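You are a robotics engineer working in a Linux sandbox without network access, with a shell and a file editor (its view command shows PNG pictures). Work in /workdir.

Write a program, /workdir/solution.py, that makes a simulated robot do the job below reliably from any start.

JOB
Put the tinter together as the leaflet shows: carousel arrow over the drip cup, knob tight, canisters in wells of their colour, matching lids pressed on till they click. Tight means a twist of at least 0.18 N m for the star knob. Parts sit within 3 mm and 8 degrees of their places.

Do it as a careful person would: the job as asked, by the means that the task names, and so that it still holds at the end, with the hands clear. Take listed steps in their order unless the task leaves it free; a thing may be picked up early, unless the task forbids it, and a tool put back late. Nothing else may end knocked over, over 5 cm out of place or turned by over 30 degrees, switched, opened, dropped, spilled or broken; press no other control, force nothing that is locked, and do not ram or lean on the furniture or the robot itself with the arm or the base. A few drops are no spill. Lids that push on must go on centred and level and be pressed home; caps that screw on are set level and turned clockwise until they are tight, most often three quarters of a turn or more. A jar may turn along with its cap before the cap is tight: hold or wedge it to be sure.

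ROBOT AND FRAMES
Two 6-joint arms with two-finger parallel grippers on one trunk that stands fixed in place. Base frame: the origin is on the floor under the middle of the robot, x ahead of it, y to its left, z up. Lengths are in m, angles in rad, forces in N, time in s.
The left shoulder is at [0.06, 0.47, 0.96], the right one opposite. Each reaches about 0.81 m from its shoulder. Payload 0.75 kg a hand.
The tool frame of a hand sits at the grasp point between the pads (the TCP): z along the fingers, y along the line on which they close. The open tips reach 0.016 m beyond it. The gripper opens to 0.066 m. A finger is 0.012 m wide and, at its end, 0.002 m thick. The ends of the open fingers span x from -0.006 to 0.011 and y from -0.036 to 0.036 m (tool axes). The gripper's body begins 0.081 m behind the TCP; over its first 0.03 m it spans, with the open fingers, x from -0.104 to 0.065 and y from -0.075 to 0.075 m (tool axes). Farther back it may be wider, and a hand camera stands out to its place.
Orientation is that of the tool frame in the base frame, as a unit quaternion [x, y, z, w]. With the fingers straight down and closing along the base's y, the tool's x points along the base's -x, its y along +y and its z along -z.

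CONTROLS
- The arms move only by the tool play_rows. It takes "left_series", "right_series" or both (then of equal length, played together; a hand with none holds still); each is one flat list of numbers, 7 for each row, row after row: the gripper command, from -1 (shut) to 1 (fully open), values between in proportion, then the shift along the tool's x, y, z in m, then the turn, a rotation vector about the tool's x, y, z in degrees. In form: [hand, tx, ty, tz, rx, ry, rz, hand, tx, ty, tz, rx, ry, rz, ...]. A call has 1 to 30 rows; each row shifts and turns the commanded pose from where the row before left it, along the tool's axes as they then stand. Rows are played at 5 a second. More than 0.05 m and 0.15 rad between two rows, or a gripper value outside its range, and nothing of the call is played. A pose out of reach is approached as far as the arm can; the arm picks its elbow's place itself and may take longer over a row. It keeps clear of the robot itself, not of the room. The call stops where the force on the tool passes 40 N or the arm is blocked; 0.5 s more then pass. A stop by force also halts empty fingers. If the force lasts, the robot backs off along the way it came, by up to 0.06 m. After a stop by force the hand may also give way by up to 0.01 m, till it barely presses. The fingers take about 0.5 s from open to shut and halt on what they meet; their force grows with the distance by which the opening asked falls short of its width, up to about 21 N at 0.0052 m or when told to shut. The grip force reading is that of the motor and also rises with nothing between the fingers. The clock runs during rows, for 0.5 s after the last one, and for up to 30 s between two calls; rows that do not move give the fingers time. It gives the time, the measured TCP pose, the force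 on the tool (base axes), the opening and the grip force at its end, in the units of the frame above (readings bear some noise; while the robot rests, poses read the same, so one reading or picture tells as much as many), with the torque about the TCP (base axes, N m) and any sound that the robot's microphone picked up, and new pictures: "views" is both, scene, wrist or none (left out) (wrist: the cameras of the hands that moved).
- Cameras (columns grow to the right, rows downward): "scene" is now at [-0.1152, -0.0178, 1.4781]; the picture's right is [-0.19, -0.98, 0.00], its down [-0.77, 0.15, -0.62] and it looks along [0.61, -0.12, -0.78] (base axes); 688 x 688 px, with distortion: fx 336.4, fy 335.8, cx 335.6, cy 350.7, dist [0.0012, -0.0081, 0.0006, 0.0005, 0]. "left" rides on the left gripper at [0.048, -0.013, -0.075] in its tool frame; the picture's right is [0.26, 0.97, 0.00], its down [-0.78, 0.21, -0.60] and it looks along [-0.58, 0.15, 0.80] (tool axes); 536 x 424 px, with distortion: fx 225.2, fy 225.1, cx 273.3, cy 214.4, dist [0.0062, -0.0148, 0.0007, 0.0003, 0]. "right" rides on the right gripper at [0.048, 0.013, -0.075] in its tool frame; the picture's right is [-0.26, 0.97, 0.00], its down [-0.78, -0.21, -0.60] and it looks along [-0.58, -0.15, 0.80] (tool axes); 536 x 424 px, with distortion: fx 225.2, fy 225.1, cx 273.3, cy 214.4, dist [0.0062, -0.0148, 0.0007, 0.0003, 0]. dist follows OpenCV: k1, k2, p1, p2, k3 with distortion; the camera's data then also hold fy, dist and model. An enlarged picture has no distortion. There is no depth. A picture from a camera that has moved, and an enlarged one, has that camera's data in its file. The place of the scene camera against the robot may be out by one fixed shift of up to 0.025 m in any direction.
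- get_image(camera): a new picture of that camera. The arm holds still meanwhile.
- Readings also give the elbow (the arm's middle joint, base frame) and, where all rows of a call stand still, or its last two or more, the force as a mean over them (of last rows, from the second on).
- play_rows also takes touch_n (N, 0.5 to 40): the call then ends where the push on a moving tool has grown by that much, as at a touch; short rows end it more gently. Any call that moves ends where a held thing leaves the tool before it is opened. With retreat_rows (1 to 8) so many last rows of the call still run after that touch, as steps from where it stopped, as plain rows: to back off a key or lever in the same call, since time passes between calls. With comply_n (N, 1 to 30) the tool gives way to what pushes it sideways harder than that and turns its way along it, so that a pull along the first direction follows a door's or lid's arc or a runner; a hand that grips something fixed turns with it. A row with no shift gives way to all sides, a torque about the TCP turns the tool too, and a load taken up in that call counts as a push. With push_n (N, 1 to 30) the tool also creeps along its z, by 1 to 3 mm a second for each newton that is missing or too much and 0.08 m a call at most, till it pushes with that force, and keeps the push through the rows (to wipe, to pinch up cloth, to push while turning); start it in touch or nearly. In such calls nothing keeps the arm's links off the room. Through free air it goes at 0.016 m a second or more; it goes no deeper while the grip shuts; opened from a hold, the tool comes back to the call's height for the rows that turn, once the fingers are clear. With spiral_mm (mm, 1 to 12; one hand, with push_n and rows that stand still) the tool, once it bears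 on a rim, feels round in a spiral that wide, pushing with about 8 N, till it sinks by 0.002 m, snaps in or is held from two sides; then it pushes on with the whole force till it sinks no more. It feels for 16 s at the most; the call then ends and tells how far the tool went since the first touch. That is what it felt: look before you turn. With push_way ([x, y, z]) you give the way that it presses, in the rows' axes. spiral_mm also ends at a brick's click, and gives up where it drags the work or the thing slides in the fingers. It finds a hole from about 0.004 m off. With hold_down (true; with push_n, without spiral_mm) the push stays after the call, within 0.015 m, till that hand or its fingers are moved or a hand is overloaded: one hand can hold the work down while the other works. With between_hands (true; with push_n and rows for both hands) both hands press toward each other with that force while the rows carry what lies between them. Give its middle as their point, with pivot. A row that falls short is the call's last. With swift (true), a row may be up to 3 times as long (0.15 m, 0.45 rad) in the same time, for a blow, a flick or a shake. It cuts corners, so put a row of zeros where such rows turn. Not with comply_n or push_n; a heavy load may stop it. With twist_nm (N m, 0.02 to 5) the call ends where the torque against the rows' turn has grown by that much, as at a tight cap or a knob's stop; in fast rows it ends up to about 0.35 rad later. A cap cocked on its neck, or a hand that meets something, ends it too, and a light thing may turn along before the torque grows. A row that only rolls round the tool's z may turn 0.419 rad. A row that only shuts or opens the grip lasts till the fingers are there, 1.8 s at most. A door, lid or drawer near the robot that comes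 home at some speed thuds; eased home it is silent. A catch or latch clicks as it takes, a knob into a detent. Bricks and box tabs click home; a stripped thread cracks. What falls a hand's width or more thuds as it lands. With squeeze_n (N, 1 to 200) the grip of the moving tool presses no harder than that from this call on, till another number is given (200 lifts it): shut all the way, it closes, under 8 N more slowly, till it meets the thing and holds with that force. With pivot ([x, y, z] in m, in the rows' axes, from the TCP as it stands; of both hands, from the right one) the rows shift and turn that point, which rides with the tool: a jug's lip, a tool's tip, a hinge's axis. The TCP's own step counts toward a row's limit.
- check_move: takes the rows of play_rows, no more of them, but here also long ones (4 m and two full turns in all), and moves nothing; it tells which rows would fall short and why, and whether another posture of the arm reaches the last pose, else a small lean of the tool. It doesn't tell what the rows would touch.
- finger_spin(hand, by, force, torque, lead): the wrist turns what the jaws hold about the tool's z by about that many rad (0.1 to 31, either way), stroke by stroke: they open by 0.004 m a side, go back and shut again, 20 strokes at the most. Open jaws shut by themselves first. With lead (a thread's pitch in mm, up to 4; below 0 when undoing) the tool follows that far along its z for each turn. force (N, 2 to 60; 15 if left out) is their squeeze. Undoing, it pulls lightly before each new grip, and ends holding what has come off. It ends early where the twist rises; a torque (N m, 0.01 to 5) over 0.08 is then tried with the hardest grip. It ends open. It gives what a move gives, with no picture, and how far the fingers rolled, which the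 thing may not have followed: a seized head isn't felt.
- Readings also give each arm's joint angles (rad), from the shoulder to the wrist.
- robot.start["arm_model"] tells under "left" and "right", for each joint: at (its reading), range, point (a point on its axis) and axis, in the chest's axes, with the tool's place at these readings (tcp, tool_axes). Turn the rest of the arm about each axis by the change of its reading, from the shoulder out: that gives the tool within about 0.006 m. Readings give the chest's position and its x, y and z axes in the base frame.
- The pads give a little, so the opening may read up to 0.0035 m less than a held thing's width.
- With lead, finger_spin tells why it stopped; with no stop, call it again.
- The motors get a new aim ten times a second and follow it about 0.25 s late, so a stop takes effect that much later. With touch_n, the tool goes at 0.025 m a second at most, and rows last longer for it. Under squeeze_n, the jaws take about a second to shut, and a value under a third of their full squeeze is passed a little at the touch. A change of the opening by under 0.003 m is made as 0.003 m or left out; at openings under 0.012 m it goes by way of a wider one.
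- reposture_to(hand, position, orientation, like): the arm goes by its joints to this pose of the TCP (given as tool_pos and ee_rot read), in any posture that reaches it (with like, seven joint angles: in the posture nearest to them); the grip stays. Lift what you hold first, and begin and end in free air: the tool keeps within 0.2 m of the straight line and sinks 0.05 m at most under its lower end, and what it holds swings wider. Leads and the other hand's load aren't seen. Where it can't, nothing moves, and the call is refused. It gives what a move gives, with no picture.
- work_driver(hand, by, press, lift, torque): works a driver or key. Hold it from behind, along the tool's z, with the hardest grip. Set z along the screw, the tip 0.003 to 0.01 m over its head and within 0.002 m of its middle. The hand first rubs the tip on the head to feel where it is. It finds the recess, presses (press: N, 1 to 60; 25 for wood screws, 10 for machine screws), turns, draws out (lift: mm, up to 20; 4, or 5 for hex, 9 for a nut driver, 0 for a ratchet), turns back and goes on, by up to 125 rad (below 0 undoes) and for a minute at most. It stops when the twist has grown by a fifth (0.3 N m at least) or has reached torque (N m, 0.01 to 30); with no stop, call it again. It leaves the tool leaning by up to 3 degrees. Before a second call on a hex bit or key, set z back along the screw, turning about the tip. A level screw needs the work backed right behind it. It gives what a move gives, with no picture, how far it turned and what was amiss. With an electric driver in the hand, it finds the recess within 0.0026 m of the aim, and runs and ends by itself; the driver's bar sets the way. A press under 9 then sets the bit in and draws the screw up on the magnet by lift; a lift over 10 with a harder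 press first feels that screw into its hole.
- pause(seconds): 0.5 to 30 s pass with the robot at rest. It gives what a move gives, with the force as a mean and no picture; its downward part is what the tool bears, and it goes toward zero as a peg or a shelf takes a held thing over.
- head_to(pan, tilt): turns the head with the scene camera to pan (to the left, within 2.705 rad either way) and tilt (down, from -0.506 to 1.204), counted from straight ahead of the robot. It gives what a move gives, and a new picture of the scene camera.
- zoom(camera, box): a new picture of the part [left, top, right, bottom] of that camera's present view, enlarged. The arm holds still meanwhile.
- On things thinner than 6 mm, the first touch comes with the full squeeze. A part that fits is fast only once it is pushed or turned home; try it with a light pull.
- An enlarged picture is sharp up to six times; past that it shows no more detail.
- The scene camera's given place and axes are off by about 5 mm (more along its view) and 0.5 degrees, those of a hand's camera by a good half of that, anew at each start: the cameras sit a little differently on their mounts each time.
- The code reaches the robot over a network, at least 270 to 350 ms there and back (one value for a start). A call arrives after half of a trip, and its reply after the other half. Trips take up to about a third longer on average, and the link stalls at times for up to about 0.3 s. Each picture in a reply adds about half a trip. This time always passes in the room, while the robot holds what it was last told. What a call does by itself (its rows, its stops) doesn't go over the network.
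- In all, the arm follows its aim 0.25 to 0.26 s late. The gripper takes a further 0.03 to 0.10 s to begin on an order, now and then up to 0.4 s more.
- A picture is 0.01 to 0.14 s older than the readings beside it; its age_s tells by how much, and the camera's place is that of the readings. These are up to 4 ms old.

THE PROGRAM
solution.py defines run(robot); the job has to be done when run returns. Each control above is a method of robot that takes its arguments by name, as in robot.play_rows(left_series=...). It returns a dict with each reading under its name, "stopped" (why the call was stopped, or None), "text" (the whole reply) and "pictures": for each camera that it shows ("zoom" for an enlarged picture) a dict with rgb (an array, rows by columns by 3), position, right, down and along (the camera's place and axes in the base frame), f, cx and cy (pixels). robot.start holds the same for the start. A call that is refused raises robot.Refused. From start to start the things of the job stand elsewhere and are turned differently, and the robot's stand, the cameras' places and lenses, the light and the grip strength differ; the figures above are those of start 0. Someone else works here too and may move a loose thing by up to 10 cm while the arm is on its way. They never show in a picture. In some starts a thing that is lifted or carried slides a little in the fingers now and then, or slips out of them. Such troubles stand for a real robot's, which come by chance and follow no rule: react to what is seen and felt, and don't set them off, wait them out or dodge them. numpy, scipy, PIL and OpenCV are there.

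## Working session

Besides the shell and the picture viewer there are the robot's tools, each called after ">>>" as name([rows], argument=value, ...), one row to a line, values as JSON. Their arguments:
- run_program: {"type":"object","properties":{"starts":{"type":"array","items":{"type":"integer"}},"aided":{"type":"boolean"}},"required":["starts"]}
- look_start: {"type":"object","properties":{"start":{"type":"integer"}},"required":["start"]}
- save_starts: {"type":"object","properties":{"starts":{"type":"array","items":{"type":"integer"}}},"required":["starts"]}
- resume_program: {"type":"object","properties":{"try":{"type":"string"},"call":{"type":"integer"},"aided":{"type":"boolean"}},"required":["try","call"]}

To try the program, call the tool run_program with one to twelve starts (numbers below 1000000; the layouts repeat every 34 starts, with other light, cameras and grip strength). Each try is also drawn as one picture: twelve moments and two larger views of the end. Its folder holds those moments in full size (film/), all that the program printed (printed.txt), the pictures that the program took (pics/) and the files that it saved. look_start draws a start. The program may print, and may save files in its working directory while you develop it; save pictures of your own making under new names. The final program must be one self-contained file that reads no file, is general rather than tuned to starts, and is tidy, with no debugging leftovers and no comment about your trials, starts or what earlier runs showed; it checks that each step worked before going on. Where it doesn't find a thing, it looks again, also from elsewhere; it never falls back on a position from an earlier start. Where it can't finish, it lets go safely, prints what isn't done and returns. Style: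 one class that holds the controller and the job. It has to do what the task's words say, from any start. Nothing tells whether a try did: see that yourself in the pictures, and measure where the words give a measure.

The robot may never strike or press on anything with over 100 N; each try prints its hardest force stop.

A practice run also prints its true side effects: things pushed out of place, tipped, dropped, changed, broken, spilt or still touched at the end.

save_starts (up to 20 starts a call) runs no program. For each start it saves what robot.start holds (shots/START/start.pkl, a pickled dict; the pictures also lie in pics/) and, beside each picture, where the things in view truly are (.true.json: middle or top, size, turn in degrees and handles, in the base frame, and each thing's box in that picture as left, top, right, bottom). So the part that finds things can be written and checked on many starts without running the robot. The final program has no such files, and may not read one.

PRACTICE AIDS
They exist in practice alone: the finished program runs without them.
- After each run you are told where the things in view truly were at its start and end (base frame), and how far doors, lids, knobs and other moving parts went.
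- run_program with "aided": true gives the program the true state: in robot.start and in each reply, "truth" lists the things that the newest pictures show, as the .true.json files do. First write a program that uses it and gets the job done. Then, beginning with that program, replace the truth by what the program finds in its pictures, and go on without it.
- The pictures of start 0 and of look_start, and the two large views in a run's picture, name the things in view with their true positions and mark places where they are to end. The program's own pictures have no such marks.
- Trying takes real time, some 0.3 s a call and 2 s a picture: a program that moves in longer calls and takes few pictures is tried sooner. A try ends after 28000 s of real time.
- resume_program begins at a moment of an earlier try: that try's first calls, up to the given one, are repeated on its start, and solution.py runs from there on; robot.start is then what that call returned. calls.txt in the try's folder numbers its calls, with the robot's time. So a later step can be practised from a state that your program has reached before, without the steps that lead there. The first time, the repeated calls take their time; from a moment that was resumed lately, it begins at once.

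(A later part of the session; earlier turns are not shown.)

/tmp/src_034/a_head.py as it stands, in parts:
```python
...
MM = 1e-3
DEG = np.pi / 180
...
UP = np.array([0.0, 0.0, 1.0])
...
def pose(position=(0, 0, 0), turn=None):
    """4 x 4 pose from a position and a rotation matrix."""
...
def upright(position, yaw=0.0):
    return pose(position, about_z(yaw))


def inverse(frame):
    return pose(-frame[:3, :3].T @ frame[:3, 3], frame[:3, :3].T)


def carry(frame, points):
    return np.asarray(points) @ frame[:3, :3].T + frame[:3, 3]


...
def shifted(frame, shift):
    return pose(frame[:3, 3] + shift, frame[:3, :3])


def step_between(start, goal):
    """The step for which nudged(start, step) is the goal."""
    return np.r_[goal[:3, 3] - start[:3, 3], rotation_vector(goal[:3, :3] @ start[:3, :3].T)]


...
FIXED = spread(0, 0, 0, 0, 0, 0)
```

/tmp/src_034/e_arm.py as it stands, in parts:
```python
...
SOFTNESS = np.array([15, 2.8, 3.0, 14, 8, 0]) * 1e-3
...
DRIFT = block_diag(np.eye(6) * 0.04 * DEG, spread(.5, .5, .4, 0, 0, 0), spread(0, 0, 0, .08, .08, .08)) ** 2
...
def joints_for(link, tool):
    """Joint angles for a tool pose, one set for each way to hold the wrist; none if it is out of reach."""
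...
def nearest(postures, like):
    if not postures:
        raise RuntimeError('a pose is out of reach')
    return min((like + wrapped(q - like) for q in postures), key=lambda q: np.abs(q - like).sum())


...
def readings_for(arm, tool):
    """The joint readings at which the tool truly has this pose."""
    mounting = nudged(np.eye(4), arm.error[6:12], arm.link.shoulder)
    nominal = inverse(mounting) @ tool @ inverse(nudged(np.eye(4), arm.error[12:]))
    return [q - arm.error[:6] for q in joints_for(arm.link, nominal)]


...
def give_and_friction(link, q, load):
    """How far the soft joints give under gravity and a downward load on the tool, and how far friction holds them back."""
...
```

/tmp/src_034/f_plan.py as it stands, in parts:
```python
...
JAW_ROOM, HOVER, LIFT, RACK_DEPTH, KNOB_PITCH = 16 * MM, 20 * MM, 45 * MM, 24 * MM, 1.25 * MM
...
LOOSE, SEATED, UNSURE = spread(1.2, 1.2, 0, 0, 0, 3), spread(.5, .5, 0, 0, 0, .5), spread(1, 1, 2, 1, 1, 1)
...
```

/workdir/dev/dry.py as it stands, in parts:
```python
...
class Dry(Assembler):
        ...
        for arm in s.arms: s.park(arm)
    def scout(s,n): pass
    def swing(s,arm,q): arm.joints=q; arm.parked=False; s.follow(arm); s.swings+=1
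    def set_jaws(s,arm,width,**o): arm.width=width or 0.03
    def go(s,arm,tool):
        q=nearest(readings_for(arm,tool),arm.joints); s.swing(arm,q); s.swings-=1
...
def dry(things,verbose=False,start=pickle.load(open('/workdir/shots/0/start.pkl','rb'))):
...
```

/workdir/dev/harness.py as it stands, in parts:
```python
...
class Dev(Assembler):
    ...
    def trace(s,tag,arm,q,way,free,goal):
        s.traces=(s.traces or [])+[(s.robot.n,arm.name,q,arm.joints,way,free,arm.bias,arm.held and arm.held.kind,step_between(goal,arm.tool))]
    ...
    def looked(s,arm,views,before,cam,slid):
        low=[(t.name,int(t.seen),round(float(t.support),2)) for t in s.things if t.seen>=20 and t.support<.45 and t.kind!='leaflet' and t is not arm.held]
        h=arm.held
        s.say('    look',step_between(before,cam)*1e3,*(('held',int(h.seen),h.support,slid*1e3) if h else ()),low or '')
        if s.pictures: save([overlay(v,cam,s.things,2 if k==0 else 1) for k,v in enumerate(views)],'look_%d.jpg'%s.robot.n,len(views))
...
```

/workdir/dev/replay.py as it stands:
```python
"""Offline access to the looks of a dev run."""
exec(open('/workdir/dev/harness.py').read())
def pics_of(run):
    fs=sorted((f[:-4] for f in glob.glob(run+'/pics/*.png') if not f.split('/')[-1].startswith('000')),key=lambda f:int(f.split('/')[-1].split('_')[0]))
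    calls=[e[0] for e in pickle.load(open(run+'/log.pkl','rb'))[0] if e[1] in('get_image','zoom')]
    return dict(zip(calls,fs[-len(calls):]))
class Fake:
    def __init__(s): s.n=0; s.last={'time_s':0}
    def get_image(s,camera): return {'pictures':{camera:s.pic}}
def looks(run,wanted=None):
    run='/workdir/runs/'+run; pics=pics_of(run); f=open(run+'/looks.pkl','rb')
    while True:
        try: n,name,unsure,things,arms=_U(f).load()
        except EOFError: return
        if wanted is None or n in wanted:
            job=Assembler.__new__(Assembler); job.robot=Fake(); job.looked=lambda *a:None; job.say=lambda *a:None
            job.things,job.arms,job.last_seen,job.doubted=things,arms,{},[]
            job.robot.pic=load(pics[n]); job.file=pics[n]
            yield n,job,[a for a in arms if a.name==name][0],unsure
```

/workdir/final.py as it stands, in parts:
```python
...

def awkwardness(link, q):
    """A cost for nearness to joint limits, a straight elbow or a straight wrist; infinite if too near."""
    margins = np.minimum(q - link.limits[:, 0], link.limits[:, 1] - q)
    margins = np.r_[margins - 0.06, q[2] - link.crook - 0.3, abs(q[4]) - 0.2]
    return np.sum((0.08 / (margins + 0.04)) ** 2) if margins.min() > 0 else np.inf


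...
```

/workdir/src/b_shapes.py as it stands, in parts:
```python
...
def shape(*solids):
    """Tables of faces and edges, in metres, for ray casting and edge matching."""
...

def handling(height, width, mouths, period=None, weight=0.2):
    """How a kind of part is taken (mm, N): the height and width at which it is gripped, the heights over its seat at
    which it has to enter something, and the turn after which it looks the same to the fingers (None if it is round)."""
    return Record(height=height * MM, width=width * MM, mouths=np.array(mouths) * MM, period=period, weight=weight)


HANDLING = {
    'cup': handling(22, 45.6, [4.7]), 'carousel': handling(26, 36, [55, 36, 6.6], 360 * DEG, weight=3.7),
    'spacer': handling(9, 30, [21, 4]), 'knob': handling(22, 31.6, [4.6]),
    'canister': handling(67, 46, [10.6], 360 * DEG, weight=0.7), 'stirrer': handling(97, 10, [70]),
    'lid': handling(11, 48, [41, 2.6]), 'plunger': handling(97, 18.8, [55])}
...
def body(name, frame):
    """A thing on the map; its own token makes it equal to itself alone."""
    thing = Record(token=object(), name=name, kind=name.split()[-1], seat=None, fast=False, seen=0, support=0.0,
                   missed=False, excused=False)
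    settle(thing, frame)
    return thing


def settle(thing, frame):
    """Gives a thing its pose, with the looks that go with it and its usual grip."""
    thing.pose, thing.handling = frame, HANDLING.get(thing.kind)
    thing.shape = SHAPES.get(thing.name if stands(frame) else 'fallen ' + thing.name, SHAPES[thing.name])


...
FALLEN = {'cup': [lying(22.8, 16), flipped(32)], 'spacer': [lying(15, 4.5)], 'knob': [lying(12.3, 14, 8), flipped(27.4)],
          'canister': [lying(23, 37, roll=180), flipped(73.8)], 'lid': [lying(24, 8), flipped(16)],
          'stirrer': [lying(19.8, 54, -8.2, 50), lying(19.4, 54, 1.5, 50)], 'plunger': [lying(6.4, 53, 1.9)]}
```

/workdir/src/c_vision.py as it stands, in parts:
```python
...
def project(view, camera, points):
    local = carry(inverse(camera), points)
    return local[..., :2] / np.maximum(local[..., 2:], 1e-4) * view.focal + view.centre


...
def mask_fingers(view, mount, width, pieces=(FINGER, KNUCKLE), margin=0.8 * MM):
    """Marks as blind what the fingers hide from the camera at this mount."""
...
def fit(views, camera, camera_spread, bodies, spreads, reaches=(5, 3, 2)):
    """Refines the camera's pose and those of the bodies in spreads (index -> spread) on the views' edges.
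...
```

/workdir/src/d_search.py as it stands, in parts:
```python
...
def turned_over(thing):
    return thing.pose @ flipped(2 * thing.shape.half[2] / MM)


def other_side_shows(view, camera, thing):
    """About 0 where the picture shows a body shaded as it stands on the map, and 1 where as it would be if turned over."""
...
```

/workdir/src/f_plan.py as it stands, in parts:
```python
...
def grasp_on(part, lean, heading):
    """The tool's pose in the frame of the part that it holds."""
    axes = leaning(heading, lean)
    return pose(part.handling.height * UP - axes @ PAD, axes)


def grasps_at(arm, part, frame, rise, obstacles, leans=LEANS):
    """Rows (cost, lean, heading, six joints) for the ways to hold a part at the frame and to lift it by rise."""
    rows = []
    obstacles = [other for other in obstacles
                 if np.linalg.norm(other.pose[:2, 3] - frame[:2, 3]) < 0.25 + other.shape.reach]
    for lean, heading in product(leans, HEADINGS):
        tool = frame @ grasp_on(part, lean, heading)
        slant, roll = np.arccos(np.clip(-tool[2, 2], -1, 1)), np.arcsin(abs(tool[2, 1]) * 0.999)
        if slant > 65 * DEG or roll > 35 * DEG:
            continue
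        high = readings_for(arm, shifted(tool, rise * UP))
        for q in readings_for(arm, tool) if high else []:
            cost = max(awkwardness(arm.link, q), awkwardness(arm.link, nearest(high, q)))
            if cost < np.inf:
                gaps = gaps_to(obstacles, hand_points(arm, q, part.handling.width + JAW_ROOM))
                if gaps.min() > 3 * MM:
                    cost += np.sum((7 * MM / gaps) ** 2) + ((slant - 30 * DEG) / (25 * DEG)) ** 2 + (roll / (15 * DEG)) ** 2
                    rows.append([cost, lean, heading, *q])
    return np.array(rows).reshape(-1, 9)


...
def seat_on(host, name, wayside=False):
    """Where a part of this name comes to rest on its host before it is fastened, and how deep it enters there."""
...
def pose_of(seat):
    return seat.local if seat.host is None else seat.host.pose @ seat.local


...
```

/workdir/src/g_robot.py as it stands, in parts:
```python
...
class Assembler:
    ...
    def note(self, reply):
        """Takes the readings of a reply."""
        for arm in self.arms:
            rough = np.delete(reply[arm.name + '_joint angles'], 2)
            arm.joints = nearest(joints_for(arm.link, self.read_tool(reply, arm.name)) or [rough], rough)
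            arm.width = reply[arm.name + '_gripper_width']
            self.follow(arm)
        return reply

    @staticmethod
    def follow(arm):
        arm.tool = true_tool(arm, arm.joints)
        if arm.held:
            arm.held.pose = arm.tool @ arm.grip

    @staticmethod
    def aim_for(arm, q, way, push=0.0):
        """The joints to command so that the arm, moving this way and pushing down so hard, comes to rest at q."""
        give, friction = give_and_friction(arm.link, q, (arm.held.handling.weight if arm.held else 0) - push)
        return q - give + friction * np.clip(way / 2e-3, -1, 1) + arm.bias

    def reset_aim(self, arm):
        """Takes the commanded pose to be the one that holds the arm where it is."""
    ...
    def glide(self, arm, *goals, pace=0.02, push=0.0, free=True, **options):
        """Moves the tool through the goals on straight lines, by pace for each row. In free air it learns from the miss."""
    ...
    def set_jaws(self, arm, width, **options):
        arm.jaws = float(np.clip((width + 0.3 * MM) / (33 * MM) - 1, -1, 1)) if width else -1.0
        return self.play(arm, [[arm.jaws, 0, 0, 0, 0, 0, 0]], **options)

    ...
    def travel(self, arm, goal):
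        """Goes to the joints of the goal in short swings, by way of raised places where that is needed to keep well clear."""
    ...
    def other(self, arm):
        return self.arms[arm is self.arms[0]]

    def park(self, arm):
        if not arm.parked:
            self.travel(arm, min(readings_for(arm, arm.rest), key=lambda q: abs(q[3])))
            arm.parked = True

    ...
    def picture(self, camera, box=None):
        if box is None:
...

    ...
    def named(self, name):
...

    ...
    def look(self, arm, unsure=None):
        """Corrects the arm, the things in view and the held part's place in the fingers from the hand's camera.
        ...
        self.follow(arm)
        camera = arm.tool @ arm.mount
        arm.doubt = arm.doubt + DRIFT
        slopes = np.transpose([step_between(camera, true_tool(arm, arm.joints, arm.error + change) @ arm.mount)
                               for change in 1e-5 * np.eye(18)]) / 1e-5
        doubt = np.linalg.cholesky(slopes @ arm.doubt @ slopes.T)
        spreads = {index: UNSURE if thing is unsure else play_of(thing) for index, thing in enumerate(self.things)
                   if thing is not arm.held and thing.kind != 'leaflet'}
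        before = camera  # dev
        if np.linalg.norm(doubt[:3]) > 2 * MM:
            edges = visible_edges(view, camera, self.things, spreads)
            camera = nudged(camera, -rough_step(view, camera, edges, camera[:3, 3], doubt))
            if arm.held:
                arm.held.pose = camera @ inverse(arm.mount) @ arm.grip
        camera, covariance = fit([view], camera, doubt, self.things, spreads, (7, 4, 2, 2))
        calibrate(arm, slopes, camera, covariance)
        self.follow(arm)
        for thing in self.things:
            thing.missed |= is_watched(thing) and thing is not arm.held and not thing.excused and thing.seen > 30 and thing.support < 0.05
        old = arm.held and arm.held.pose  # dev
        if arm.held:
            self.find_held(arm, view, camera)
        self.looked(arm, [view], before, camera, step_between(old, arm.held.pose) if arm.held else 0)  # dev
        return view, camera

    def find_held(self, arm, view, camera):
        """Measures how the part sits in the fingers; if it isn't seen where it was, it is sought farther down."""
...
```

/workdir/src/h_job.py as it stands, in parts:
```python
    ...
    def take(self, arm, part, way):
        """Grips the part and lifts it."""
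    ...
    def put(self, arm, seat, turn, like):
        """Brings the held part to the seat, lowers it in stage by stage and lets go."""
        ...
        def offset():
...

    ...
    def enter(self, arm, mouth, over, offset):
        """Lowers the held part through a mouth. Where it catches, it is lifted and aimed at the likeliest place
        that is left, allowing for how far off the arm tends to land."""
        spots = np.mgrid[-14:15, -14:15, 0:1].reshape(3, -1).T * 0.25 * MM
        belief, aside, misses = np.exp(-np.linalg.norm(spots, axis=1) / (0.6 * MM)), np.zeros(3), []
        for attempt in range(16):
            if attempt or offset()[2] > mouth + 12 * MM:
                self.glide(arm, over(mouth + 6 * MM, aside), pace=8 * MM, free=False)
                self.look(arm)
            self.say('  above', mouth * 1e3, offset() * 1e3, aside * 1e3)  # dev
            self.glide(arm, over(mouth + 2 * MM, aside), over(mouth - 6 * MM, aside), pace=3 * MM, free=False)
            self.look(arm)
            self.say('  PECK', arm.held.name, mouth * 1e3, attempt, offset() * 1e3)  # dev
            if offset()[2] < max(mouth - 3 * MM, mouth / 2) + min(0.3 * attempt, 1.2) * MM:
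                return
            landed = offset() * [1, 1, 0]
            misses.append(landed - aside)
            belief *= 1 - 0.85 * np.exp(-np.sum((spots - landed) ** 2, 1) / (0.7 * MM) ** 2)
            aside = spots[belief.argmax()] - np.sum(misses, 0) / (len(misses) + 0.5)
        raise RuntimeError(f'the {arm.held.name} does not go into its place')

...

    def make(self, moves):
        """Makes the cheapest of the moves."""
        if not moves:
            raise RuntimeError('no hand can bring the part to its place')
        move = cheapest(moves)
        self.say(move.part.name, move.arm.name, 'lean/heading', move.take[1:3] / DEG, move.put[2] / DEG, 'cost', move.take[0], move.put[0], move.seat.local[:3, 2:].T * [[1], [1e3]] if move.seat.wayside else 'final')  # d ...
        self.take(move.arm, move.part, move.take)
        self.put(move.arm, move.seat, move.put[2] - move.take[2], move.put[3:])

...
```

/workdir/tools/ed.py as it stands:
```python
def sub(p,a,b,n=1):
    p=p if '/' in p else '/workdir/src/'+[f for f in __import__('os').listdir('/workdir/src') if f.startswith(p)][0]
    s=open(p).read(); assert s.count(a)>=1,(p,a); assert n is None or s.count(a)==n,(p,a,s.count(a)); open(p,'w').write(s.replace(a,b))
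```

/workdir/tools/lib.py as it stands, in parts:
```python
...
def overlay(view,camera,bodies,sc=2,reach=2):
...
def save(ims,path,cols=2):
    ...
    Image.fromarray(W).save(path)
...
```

```bash
cd /workdir && cat > dev/t_peck.py <<'EOF'
exec(open('/workdir/dev/replay.py').read())
import sys,copy
np.set_printoptions(linewidth=200,precision=1,suppress=True,sign=' ')
for r in sys.argv[1:]:
    T=open('/workdir/runs/%s/trace.txt'%r).read().split('\n')
    ns=[int(l.split()[0]) for l in T if 'PECK carousel' in l]; pecks=set(ns)
    want=set(range(ns[0]-3,ns[-1]+4)); err=None; rows=[]
    for n,job,arm,unsure in looks(r,want):
        if not arm.held: continue
        base=job.named('base')[0]
        if err is None: err=arm.error; seat=base.pose@seat_on(base,'carousel').local
        arm.error=err
        view=job.picture(arm.name); mask_fingers(view,arm.mount,arm.width)
        arm.joints = nearest(joints_for(arm.link, view.given @ inverse(arm.given_mount)) or [arm.joints], arm.joints)
        job.follow(arm); old=arm.held.pose; job.find_held(arm,view,arm.tool@arm.mount)
        rows.append((n,step_between(seat,arm.held.pose)*1e3,step_between(old,arm.held.pose)*1e3))
    print(r,'seated',rows[-1][1][:3])
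    for n,o,s in rows: print('  ',n,'P' if n in pecks else ' ',o[:3]-rows[-1][1][:3],'tilt',o[3:5],'slid',s[:2],s[3:])
EOF
python dev/t_peck.py 033_start120 035_start210 035_start212 035_start211 035_start213 2>&1 | cut -c1-160 | head -110
```

```text
Traceback (most recent call last):
  File "/workdir/dev/t_peck.py", line 8, in <module>
    for n,job,arm,unsure in looks(r,want):
                            ~~~~~^^^^^^^^
  File "<string>", line 11, in looks
FileNotFoundError: [Errno 2] No such file or directory: '/workdir/runs/033_start120/looks.pkl'
```

```bash
cd /workdir && python dev/t_peck.py 035_start210 035_start212 035_start211 035_start213 2>&1 | cut -c1-160 | head -90
```

```text
035_start210 seated [-0.2  1.5  0.7]
   80   [-0.1 -0.6 63. ] tilt [-2.9 -3.5] slid [ 0. -0.] [-0.  0.  0.]
   82 P [ 1.  -0.8 47.5] tilt [ 3.5  3. ] slid [ 0.  0.] [-0.1 -0.1  0. ]
   84   [ 0.2 -0.6 40. ] tilt [ 0.2  4.4] slid [-0.  0.] [ 0.  -0.1  0. ]
   86 P [ 1.  -1.4 35. ] tilt [ 23.8  14.8] slid [-0.5  0.8] [ 28.4  18.7   0.2]
   88   [-1.4  0.9 39.9] tilt [ 25.7  16.2] slid [-0.3  0.6] [ 24.9  15.5   1.2]
   90 P [-0.2 -0.4 29.1] tilt [ 0.   2.9] slid [-0. -0.] [ 0.3 -0.   0. ]
   92   [-0.1 -0.3 12.2] tilt [-1.4  2.6] slid [ 0.  0.] [-0.6  0.1 -0. ]
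   94 P [ 0.1 -0.3  0.2] tilt [-1.5  0.6] slid [ 0. -0.] [-0.3 -0.3 -0.1]
   96   [ 0.  0.  0.] tilt [-1.8  1.9] slid [ 0. -0.] [-0.8 -0.7  0.1]
035_start212 seated [-0.3  0.5  0.4]
   132   [-1.6  1.1 61.1] tilt [-0.1  1.6] slid [ 0. -0.] [-0.   0.1 -0. ]
   134 P [-3.2  2.7 46.6] tilt [-2.   3.9] slid [-0. -0.] [-0.2  0.2  0.2]
   136 P [  0.6   0.5  33.4] tilt [-57.9  26.1] slid [-0.9 -1.6] [-64.7  38.   18.5]
   138   [ 0.2 -0.5 40.7] tilt [-13.4   1.1] slid [-0.2 -0.3] [-11.1   6.9   4.1]
   140 P [  0.    0.1  28.2] tilt [ 0.9 -4.1] slid [-0. -0.] [-0.2 -0.   0.1]
   142   [-0.1 -0.7 11.6] tilt [-1.4 -3.7] slid [ 0.  0.] [-0.1 -0.1  0.2]
   144 P [ 0.2  0.2  0.5] tilt [-0.9 -7.9] slid [-0. -0.] [-0.8  0.9  0.9]
   146   [ 0.  0.  0.] tilt [ 0.2  0.3] slid [-0.1 -0.1] [-2.1  3.8  2. ]
035_start211 seated [-0.9 -1.  -0. ]
   116   [  1.    2.1  62.7] tilt [ 6.7 -3.3] slid [-0. -0.] [-0.  -0.3  0. ]
   118 P [  0.6   1.7  48.6] tilt [ 3.9 -7. ] slid [ 0. -0.] [ 0.1  0.2 -0. ]
   120   [-1.   1.8 39.9] tilt [-0.4  2.1] slid [ 0. -0.] [ 0.1 -0.6 -0.1]
   122 P [  1.7   2.3  35.1] tilt [-19.4   8.4] slid [-0.4 -0.7] [-28.4  16.4  -4.5]
   124   [-3.1  1.3 39.9] tilt [-9.6  0.1] slid [-0.1 -0.2] [-8.9  4.7 -1. ]
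   126 P [-0.5  0.8 30.4] tilt [ 9.8 -5.3] slid [-0. -0.] [-0.2  0.2  0.2]
   128   [-0.7  2.2 34.9] tilt [ 8.1 -1.8] slid [-0.  0.] [-0.1 -0.5 -0.1]
   130 P [  1.2   2.8  34.5] tilt [-92.2  55.2] slid [-1.8 -3.1] [-125.9   73.5  -18.9]
   132   [-0.4  2.5 35.4] tilt [-31.2  19. ] slid [-0.8 -1.4] [-54.3  28.9 -10.7]
   134 P [  0.3   0.6  25.9] tilt [-110.9   47. ] slid [-1.7 -3.2] [-135.8   68.2  -31.7]
   136   [ 0.7  0.3  9.2] tilt [-18.7  -0.4] slid [-2.4 -4.9] [ -45.4   28.6 -125.5]
   138 P [ 1.1  1.   8.8] tilt [  6.3 -10. ] slid [-0.8 -2. ] [-36.3  14.4 -71.8]
   140   [ 0.4  1.1  5. ] tilt [ 6.6 -9.3] slid [-0.  -0.3] [-7.4 -1.4 -2.2]
   142 P [ 0.5  0.8  0.3] tilt [10.8 -7.6] slid [-0.2 -0.7] [-11.1   1.1  -7.5]
   144   [ 0.7  0.7 -0.1] tilt [ 8.5 -7. ] slid [-0.2 -0.5] [  6.3  -1.1 -17.2]
   146 P [ 0.8  0.5 -0.1] tilt [ 9.2 -7.1] slid [-2.  -7.8] [-17.9   4.3 -26.4]
   148   [ 0.6  0.4 -0.1] tilt [ 8.7 -6.2] slid [-1.1 -4.8] [ -2.9  -1.4 -18.8]
   150 P [ 0.2  0.2  0.1] tilt [11.1 -5.6] slid [-0.  -0.1] [-2.5  1.3 -0.2]
   152   [ 0.2  0.2  0.1] tilt [ 9.6 -7.5] slid [ 0.  0.] [ 0.3 -0.3  1.1]
   154 P [ 0.2  0.1  0.1] tilt [ 9.7 -7.6] slid [-0.1 -0.1] [-2.2  1.3 -0.3]
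   156   [ 0.3 -0.  -0.1] tilt [10.1 -6.9] slid [-0.5 -2.9] [ -5.8   1.5 -20.4]
   158 P [ 0.2  0.3  0.2] tilt [13.  -6.1] slid [ 0. -0.] [ 0.7 -0.   0. ]
   160   [ 0.3  0.2  0. ] tilt [10.4 -6.1] slid [ 0. -0.] [-0.1 -0.   0.2]
   162 P [ 0.3  0.2  0.1] tilt [11.8 -6.7] slid [ 0.  0.] [-0.4  0.1 -0. ]
   164   [ 0.3  0.1 -0.1] tilt [11.1 -6.2] slid [-0.  0.] [ 0.  -0.2 -0.3]
   166 P [ 0.2  0.  -0. ] tilt [13.5 -6.7] slid [ 0. -0.] [ 0.4  0.1  0. ]
   168   [ 0.2 -0.2  0.2] tilt [11.4 -6.2] slid [-0.  0.] [-0.4 -0.2  0. ]
   170 P [ 0.3  0.   0.1] tilt [14.2 -6.8] slid [ 0. -0.] [ 0.7  0.  -0.1]
   172   [ 0.3 -0.1  0.1] tilt [12.3 -5.5] slid [ 0. -0.] [-0.3  0.  -0.1]
   174 P [ 0.2 -0.1  0.1] tilt [14.5 -6.5] slid [-0. -0.] [ 0.2 -0.1  0. ]
   176   [ 0.2 -0.   0. ] tilt [10.8 -6. ] slid [ 0.  0.] [-0.4  0.2  0. ]
   178 P [ 0.3 -0.   0. ] tilt [10.8 -6.2] slid [ 0.  0.] [-0.3  0.1 -0.1]
   180   [ 0.3  0.  -0. ] tilt [10.2 -6.8] slid [-0. -0.] [ 0.4 -0.1  0.1]
   182 P [ 0.   0.1 -0. ] tilt [13.2 -6.6] slid [-0. -0.] [ 0.1  0.1 -0.2]
   184   [ 0.1  0.  -0.1] tilt [11.3 -6.7] slid [ 0.  0.] [-0.  -0.   0.1]
   186 P [ 0.1  0.  -0.1] tilt [11.7 -6.8] slid [-0. -0.] [ 0.2 -0.1  0. ]
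   188   [ 0.1 -0.  -0.1] tilt [10.2 -6.9] slid [ 0.  0.] [-0.1  0.1  0.1]
   190 P [ 0.1  0.  -0.1] tilt [10.7 -6.8] slid [-0.  0.] [ 0.  -0.2 -0.7]
   192   [ 0.1  0.1 -0.2] tilt [ 9.6 -7.5] slid [-0.  0.] [-0.1 -0.4 -0.5]
   194 P [-0.  0. -0.] tilt [11.8 -6.1] slid [ 0. -0.] [ 0.5  0.1 -0.4]
   196   [-0.  -0.  -0.1] tilt [10.7 -6.2] slid [ 0. -0.] [ 0.1  0.1 -0.5]
   198 P [ 0.  0.  0.] tilt [12.3 -5.8] slid [ 0. -0.] [ 0.1 -0.1 -0.7]
035_start213 seated [-1.8  0.8 -0.2]
   86   [ 0.6 -1.3 60.4] tilt [-0.6  0.8] slid [-0. -0.] [ 0.2 -0.2 -0. ]
   88 P [ 0.7 -0.3 45.6] tilt [ 3.   6.7] slid [-0.  0.] [-0.1 -0.1 -0.1]
   90 P [ 0.2 -0.2 29.4] tilt [-1.4  1.1] slid [ 0.  0.] [ 0.7 -0.5 -0.1]
   92   [  0.1   0.1  12.4] tilt [-3.8  0.5] slid [ 0.  0.] [-0.4  0.1 -0.1]
   94 P [ 0.1  0.1  0.2] tilt [-4.6 -0.1] slid [ 0.  0.] [-0.1 -0.  -0.2]
   96   [ 0.  0.  0.] tilt [-1.2 -2.2] slid [-0.   0.1] [ 4.5 -0.3 -0.6]
```

```bash
cd /workdir && cat > /tmp/e1.py <<'EOF'
exec(open('/workdir/tools/ed.py').read())
sub('e_', '''def awkwardness(link, q):''', '''def strain(link, q, load):
    """A cost for nearing the torque, about 12 N m, at which the shoulder can no longer lift."""
    return (max(abs(give_and_friction(link, q, load)[0][1]) / SOFTNESS[1] - 11, 0) / 0.35) ** 2


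def awkwardness(link, q):''')
sub('f_', '''                    rows.append([cost, lean, heading, *q])''', '''                    rows.append([cost + strain(arm.link, q, part.handling.weight), lean, heading, *q])''')
sub('g_', '''        self.follow(arm)
        camera = arm.tool @ arm.mount
        arm.doubt = arm.doubt + DRIFT
''', '''        self.follow(arm)
        before = arm.tool @ arm.mount  # dev
        if not (arm.held and arm.held.handling.blinding):
            self.find_arm(arm, view, unsure)
        camera = arm.tool @ arm.mount
        old = arm.held and arm.held.pose  # dev
        if arm.held:
            self.find_held(arm, view, camera)
        self.looked(arm, [view], before, camera, step_between(old, arm.held.pose) if arm.held else 0)  # dev
        return view, camera

    def find_arm(self, arm, view, unsure):
        """Fits the map to the view, learns the arm's errors from that and marks the parts that fail to show."""
        camera = arm.tool @ arm.mount
        arm.doubt = arm.doubt + DRIFT
''')
sub('g_', '''        before = camera  # dev
        if np.linalg.norm(doubt[:3])''', '''        if np.linalg.norm(doubt[:3])''')
sub('g_', ''' and thing.support < 0.05
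        old = arm.held and arm.held.pose  # dev
        if arm.held:
            self.find_held(arm, view, camera)
        self.looked(arm, [view], before, camera, step_between(old, arm.held.pose) if arm.held else 0)  # dev
        return view, camera
''', ''' and thing.support < 0.05
''')
sub('b_', '''def handling(height, width, mouths, period=None, weight=0.2):
    """How a kind of part is taken (mm, N): the height and width at which it is gripped, the heights over its seat at
    which it has to enter something, and the turn after which it looks the same to the fingers (None if it is round)."""
    return Record(height=height * MM, width=width * MM, mouths=np.array(mouths) * MM, period=period, weight=weight)
''', '''def handling(height, width, mouths, period=None, weight=0.2, blinding=False):
    """How a kind of part is taken (mm, N): the height and width at which it is gripped, the heights over its seat at
    which it has to enter something, the turn after which it looks the same to the fingers (None if it is round),
    and whether it fills the hand camera's view."""
    return Record(height=height * MM, width=width * MM, mouths=np.array(mouths) * MM, period=period, weight=weight, blinding=blinding)
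''')
sub('b_', "360 * DEG, weight=3.7)", "360 * DEG, weight=3.7, blinding=True)")
sub('h_', '''        self.take(move.arm, move.part, move.take)
        self.put(move.arm''', '''        if move.part.handling.blinding and move.seat.host:
            self.rehearse(move)
            sighting = move.arm.error, move.seat.host.pose
            self.take(move.arm, move.part, move.take)
            move.arm.error, move.seat.host.pose = sighting
            self.follow(move.arm)
        else:
            self.take(move.arm, move.part, move.take)
        self.put(move.arm''')
sub('h_', '''    def make(self, moves):''', '''    def rehearse(self, move):
        """Looks at the seat with the empty hand, from where it will later hold a part that hides the seat."""
        arm, seat = move.arm, move.seat

        def over(height):
            return shifted(pose_of(seat) @ grasp_on(move.part, *move.put[1:3]), height * UP)

        self.park(self.other(arm))
        self.travel(arm, nearest(readings_for(arm, over(seat.depth + HOVER)), move.put[3:]))
        self.set_jaws(arm, 66 * MM)
        for height in (seat.depth, seat.mouths[1]):
            self.look(arm)
            self.glide(arm, over(height))
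        self.look(arm)

    def make(self, moves):''')
sub('h_', '''        """Lowers the held part through a mouth. Where it catches, it is lifted and aimed at the likeliest place
        that is left, allowing for how far off the arm tends to land."""''', '''        """Lowers the held part through a mouth. Where it catches, it is lifted and aimed at the likeliest place that is
        left, allowing for how far off the arm tends to land; a rim that tips it in the fingers shows the way in."""''')
sub('h_', '''            self.glide(arm, over(mouth + 2 * MM, aside), over(mouth - 6 * MM, aside), pace=3 * MM, free=False)
            self.look(arm)
''', '''            grip = arm.grip
            if self.glide(arm, over(mouth + 2 * MM, aside), over(mouth - 6 * MM, aside), pace=3 * MM, free=False)['stopped']:
                break
            self.look(arm)
''')
sub('h_', '''            landed = offset() * [1, 1, 0]
''', '''            landed, tipped = offset() * [1, 1, 0], arm.tool[:3, :3] @ (arm.grip - grip)[:3, 3]
''')
sub('h_', '''            aside = spots[belief.argmax()]''', '''            belief *= 1 + 0.7 * np.tanh((spots - landed) @ tipped / (0.7 * MM) ** 2)
            aside = spots[belief.argmax()]''')
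EOF
python /tmp/e1.py; cat dev/dry_fall.py; time python dev/dry_fall.py lid 8 2>&1 | cut -c1-250
```

```text
import sys
_n=__name__; __name__='x'; exec(open('/workdir/dev/dry.py').read()); __name__=_n
import copy
M=pickle.load(open('/workdir/dev/maps.pkl','rb'))
for f in glob.glob('/workdir/runs/0[2-9]*/state_*.pkl'):
    if int(f.split('_')[-1][:-4])<12 and int(f.split('/')[-2][:3])>=23:
        step,st,_=undump(f); M[f.split('/')[-2]]=[(b.name,b.pose) for b in st['things']]
L={int(k.split('start')[-1])%34:k for k in sorted(M)}
start=pickle.load(open('/workdir/shots/0/start.pkl','rb'))
def fresh(l):
    R=type('R',(),dict(start=start,Refused=KeyError)); j=Dry(R); j.trav=[]; j.mv=[]; j.swings=0
    j.things=[body(*b) for b in M[L[l]]]
    if not j.named('rack'):
        P=np.array([b.pose[:2,3] for b in j.named('plunger')]); d=np.linalg.svd(P-P.mean(0))[2][0]
        j.things.append(body('rack',upright([*P.mean(0),TABLE_Z],np.arctan2(d[1],d[0])+np.pi/2)))
    j.prepare(); return j
def clone(j):
    R=j.robot; j.robot=None; dump(vars(j),'/tmp/c%d.pkl'%os.getpid()); j.robot=R
    k=Dry.__new__(Dry); vars(k).update(undump('/tmp/c%d.pkl'%os.getpid())); k.robot=R; k.mv=[]; return k
def topple(j,part,rng):
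    others=[t for t in j.things if t is not part]
    for _ in range(200):
        yaw=rng.uniform(0,2*np.pi); d=rng.uniform(.0,.09) if part.kind=='stirrer' else rng.uniform(0,.05)
        mid=part.pose[:3,3]+d*np.array([np.cos(yaw),np.sin(yaw),0])+np.r_[rng.normal(0,.012,2),0]; mid[2]=TABLE_Z
        rest=lying(19.8,54,-8.2,rng.uniform(0,180)) if part.kind=='stirrer' else lying(23,37,roll=rng.choice([68.5,-68.5]))
        b=body(part.name,upright(mid,yaw)@rest); pts=carry(b.pose,outline(b.shape,UP,.006)[0])
        g=gaps_to([t for t in others if t.kind!='carousel'],np.c_[pts,np.zeros(len(pts))])
        if g[:-2].min()>0 and g[-1]>0: break
    j.things=others+[b]; return b,yaw
kind=sys.argv[1]; n=int(sys.argv[2]); k=4 if kind=='canister' else 5
ONLY=[tuple(map(int,a.split(','))) for a in sys.argv if ',' in a]
for l in (sorted({o[0] for o in ONLY}) or [int(a) for a in sys.argv[3:] if a.isdigit()] or sorted(L)):
    j=fresh(l)
    for s in STEPS[:k]: j.work_through(s)
    for seed in range(n):
        if ONLY and (l,seed) not in ONLY: continue
        rng=np.random.default_rng(100*l+seed); c=clone(j); c.verbose='-v' in sys.argv
        m=rng.integers(4)
        while len(c.undone([STEPS[k]]))>4-m: c.advance(*c.undone([STEPS[k]])[0])
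        name,host=c.undone([STEPS[k]])[0]
        part=cheapest(c.plan([p for p in c.named(name) if is_loose(p)],seat_on(c.named(host)[0],name))).part
        for a in c.arms: c.park(a)
        b,yaw=topple(c,part,rng); c.mv=[]; t=time.time(); mid=carry(b.pose,b.shape.middle); rel=mid[:2]-c.named('base')[0].pose[:2,3]
        say=c.say; mis=[]
        def sy(*a):
            if a[0]!='MISHAP': return say(*a)
            mis.append(a[1])
            if len(mis)>4: raise RuntimeError('x')
        c.say=sy
        import io,contextlib
        with contextlib.redirect_stdout(sys.stdout if c.verbose else io.StringIO()):
            try: c.work_through(STEPS[k]); ok='ok  '
            except RuntimeError as e: ok="FAIL"
        print(l,seed,ok,mid[:2].round(2),'r%.2f'%np.linalg.norm(rel),'yaw %.0f'%(yaw/DEG),'%.0fs'%(time.time()-t),len(mis),{str(x) for x in mis} or '',[(n.split()[-1][:4],round(float(x),1),w[0]) for n,x,w in c.mv if x>3.5 or w!='final'],flush=True)
Traceback (most recent call last):
  File "/workdir/dev/dry_fall.py", line 34, in <module>
    for s in STEPS[:k]: j.work_through(s)
                        ~~~~~~~~~~~~~~^^^
  File "all.py", line 1794, in work_through
    self.advance(name, host)
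    ~~~~~~~~~~~~^^^^^^^^^^^^
  File "all.py", line 1756, in advance
    return self.make(moves or self.plan_room(parts[0]))
           ~~~~~~~~~^^^^^^^^^^^^^^^^^^^^^^^^^^^^^^^^^^^
  File "all.py", line 1663, in make
    self.rehearse(move)
    ~~~~~~~~~~~~~^^^^^^
  File "all.py", line 1652, in rehearse
    self.look(arm)
    ~~~~~~~~~^^^^^
  File "all.py", line 1362, in look
    view = self.picture(arm.name)
  File "all.py", line 1262, in picture
    return view_of(self.robot.get_image(camera=camera)['pictures'][camera])
                   ^^^^^^^^^^^^^^^^^^^^
AttributeError: type object 'R' has no attribute 'get_image'
real	0m11.127s
user	0m11.246s
sys	0m0.048s
```

```bash
cd /workdir && python - <<'EOF'
s=open('dev/dry.py').read()
s=s.replace("    def scout(s,n): pass\n","    def scout(s,n): pass\n    def look(s,arm,unsure=None): pass\n    def glide(s,arm,*goals,**o): s.go(arm,goals[-1])\n")
open('dev/dry.py','w').write(s)
s=open('dev/dry_fall.py').read()
s=s.replace("        b=body(part.name,upright(mid,yaw)@rest)","        if part.kind=='lid': rest=FALLEN['lid'][int('wheel' not in sys.argv)]\n        b=body(part.name,upright(mid,yaw)@rest)")
s=s.replace("k=4 if kind=='canister' else 5","k={'canister':4,'stirrer':5,'lid':6}[kind]")
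open('dev/dry_fall.py','w').write(s)
EOF
time python dev/dry_fall.py lid 2 3 7 9 2>&1 | cut -c1-250;  python dev/dry_fall.py lid 2 3 7 9 wheel 2>&1 | cut -c1-250
```

```text
3 0 ok   [ 0.58 -0.31] r0.31 yaw 202 25s 0  [('lid', 3.9, 'w')]
3 1 ok   [ 0.59 -0.29] r0.29 yaw 72 28s 0  [('lid', 3.9, 'w')]
7 0 ok   [ 0.54 -0.4 ] r0.27 yaw 92 25s 0  [('lid', 4.2, 'w'), ('lid', 5.1, 'f')]
7 1 ok   [ 0.54 -0.45] r0.33 yaw 343 26s 0  [('lid', 4.1, 'w'), ('lid', 5.1, 'f')]
9 0 ok   [ 0.57 -0.16] r0.17 yaw 16 30s 0  [('lid', 4.4, 'w'), ('lid', 2.7, 'w')]
9 1 ok   [ 0.55 -0.17] r0.18 yaw 337 31s 0  [('lid', 4.4, 'w'), ('lid', 2.7, 'w')]
3 0 ok   [ 0.58 -0.31] r0.31 yaw 202 14s 0  [('lid', 2.9, 'w')]
3 1 ok   [ 0.59 -0.29] r0.29 yaw 72 26s 0  [('lid', 1.9, 'w')]
7 0 ok   [ 0.54 -0.4 ] r0.27 yaw 92 7s 0  [('lid', 3.8, 'f')]
7 1 ok   [ 0.54 -0.45] r0.33 yaw 343 25s 0  [('lid', 1.5, 'w'), ('lid', 5.1, 'f')]
9 0 ok   [ 0.57 -0.16] r0.17 yaw 16 30s 0  [('lid', 3.2, 'w'), ('lid', 2.7, 'w')]
9 1 ok   [ 0.55 -0.17] r0.18 yaw 337 9s 0  [('lid', 10.1, 'f')]
real	4m36.238s
user	4m36.290s
sys	0m0.085s
```

```bash
cd /workdir && cat dev/t_lid.py; grep -n -E "green lid|MISHAP" runs/035_start210/trace.txt | grep -v -E "survey| look" | cut -c1-200 | head -30; sed -n '/^def overlay/,/^def /p' tools/lib.py
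```

```text
import sys
exec(open('/workdir/dev/harness.py').read())
import re
def pics_of(run):
    fs=sorted((f[:-4] for f in glob.glob(run+'/pics/*.png') if not f.split('/')[-1].startswith('000')),key=lambda f:int(f.split('/')[-1].split('_')[0]))
    calls=[e[0] for e in pickle.load(open(run+'/log.pkl','rb'))[0] if e[1] in('get_image','zoom')]
    assert len(fs)==len(calls),(len(fs),len(calls))
    return dict(zip(calls,fs))
class Fake:
    def __init__(s): s.n=0; s.last={'time_s':0}
    def get_image(s,camera): return {'pictures':{camera:s.pic}}
if __name__=='__main__':
  ims=[]
  for run in ['023_start114','023_start115','023_start116','027_start105','027_start139']:
    run='/workdir/runs/'+run; pics=pics_of(run)
    states=sorted(int(re.findall(r'state_(\d+)',f)[0]) for f in glob.glob(run+'/state_*'))
    L=open(run+'/trace.txt').read().splitlines(); cur=None
    for l in L:
        if 'lean/heading' in l: cur=l.split()[2:5], l.rstrip().endswith('final')
        if '  left [' in l and cur and cur[0][1]=='lid' and cur[1]:
            n=int(l.split()[0]); name=' '.join(cur[0][:2])
            nxt=[k for k in states if k>n]
            if not nxt: continue
            step,st,start=undump(run+'/state_%d.pkl'%nxt[0])
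            job=Assembler.__new__(Assembler); vars(job).update(st); job.robot=Fake(); job.looked=lambda *a:None
            for t in job.things:
                t.handling=HANDLING.get(t.kind); t.missed=t.excused=False
            arm=[a for a in job.arms if a.name==cur[0][2]][0]
            if not job.named(name) or not job.named(name)[0].seat: continue
            lid=job.named(name)[0]; frame=lid.seat.host.pose@upright([0,0,float(sys.argv[1])*MM]); lid.pose=frame
            job.robot.pic=load(pics[n]); arm.width=.064
            view,cam=job.look(arm,lid)
            print(run[-12:],name,l[l.index('left'):],'->',fmt(step_between(frame,lid.pose)*1e3),lid.seen,round(lid.support,2))
202:287 t402 MISHAP the stirrer slipped out of the fingers
236:305 t427 MISHAP the stirrer slipped out of the fingers
288:354 t497 MISHAP the stirrer slipped out of the fingers
337:394 t569 MISHAP the stirrer is not where it was
428:499 t730 MISHAP the stirrer slipped out of the fingers
475:534 t786 green lid right lean/heading [30.0 100.0] 130.00 cost 1.67 1.58 [0.0 0.0 1.0 300.0 -80.0 740.0]
491:560 t825 green lid left lean/heading [40.0 220.0] 250.00 cost 2.09 2.75 final
501:575 t848 MISHAP the green lid slipped out of the fingers
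525:582 t855   seek green lid (np.float64(0.32), [0.306, -0.062, 0.74], np.float64(1.0)) (np.float64(0.25), [0.309, -0.062, 0.756], np.float64(-1.0)) (np.float64(0.25), [0.309, -0.062, 0.756], np.floa
641:733 t1077 green lid left lean/heading [40.0 270.0] 250.00 cost 2.08 3.52 final
654:756 t1112   PECK green lid 41.00 0 [-0.4 -1.1 33.3]
658:760 t1118   PECK green lid 2.60 0 [0.9 -2.3 -1.1]
675:779 t1155 MISHAP the green lid does not click
701:786 t1161 green lid left lean/heading [50.0 250.0] 230.00 cost 3.29 3.35 final
713:803 t1188   PECK green lid 41.00 0 [-0.9 -0.5 33.3]
717:807 t1194   PECK green lid 2.60 0 [0.9 -1.1 -1.3]
734:826 t1231 MISHAP the green lid does not click
760:833 t1237 green lid left lean/heading [40.0 260.0] 240.00 cost 3.04 3.24 final
763:837 t1245 MISHAP the green lid seems to have been moved
789:844 t1252 green lid left lean/heading [40.0 260.0] 240.00 cost 3.04 3.24 final
801:861 t1278   PECK green lid 41.00 0 [-1.0 -0.7 32.1]
805:865 t1285   PECK green lid 2.60 0 [1.8 -4.4 11.1]
809:869 t1291   PECK green lid 2.60 1 [1.5 -1.5 11.0]
813:873 t1296   PECK green lid 2.60 2 [1.1 0.1 10.8]
817:877 t1302   PECK green lid 2.60 3 [0.2 2.7 0.9]
822:883 t1310 MISHAP the green lid does not sit in its place
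848:890 t1318 green lid left lean/heading [40.0 260.0] 240.00 cost 3.03 3.16 final
860:907 t1343   PECK green lid 41.00 0 [-1.2 -0.3 34.7]
864:911 t1349   PECK green lid 2.60 0 [0.8 0.6 -0.2]
869:917 t1357 MISHAP the green lid does not sit in its place
def overlay(view,camera,bodies,sc=2,reach=2):
    im=cv2.resize(np.clip(view.rgb,0,255).astype(np.uint8),None,fx=sc,fy=sc,interpolation=cv2.INTER_CUBIC)
    cs,_=cv2.findContours(cv2.resize(view.blind,None,fx=sc,fy=sc,interpolation=cv2.INTER_NEAREST),cv2.RETR_LIST,cv2.CHAIN_APPROX_SIMPLE)
    cv2.drawContours(im,cs,-1,(90,90,160),1)
    e=visible_edges(view,camera,bodies,range(len(bodies)))
    if len(e.owner):
        g,l=match_edges(view,e,reach)
        for p,gg,ll in zip(e.pixels,g,l):
            c=(0,255,0) if (abs(gg)<1 and ll>0.25) else ((255,0,255) if ll<=0.25 else (0,255,255))
            cv2.circle(im,tuple((((p+0.5)*sc-0.5)*16).astype(int)),14,c,-1,cv2.LINE_AA,4)
    return im
def save(ims,path,cols=2):
```

```bash
cd /workdir && cat > dev/t_flip.py <<'EOF'
exec(open('/workdir/dev/replay.py').read())
ims=[]
for n,job,arm,unsure in looks('035_start210',set(range(735,746))):
    if arm.held: continue
    for t in job.things: t.handling=HANDLING.get(t.kind)
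    lid=job.named('green lid')[0]
    view,cam=job.look(arm); a=(lid.seen,lid.support,other_side_shows(view,cam,lid))
    settle(lid,turned_over(lid)); fit([view],cam,FIXED,job.things,{job.things.index(lid):LOOSE},(5,3,2))
    print(n,a,(lid.seen,lid.support,other_side_shows(view,cam,lid)))
    c=project(view,cam,carry(lid.pose,lid.shape.middle)).astype(int)
    o=overlay(view,cam,job.things,4); raw=cv2.resize(np.clip(view.rgb*1.6,0,255).astype(np.uint8),None,fx=4,fy=4,interpolation=cv2.INTER_CUBIC)
    ims+=[im[4*c[1]-300:4*c[1]+300,4*c[0]-300:4*c[0]+300] for im in (raw,o)]
save(ims,'/tmp/m.jpg',4)
EOF
python dev/t_flip.py
```

```text
741 (np.int64(64), np.float64(0.734375), np.float32(0.8140712)) (np.int64(129), np.float64(0.2248062015503876), np.float32(0.18125711))
743 (np.int64(80), np.float64(0.6375), np.float32(0.88667244)) (np.int64(152), np.float64(0.1513157894736842), np.float32(0.12905622))
```

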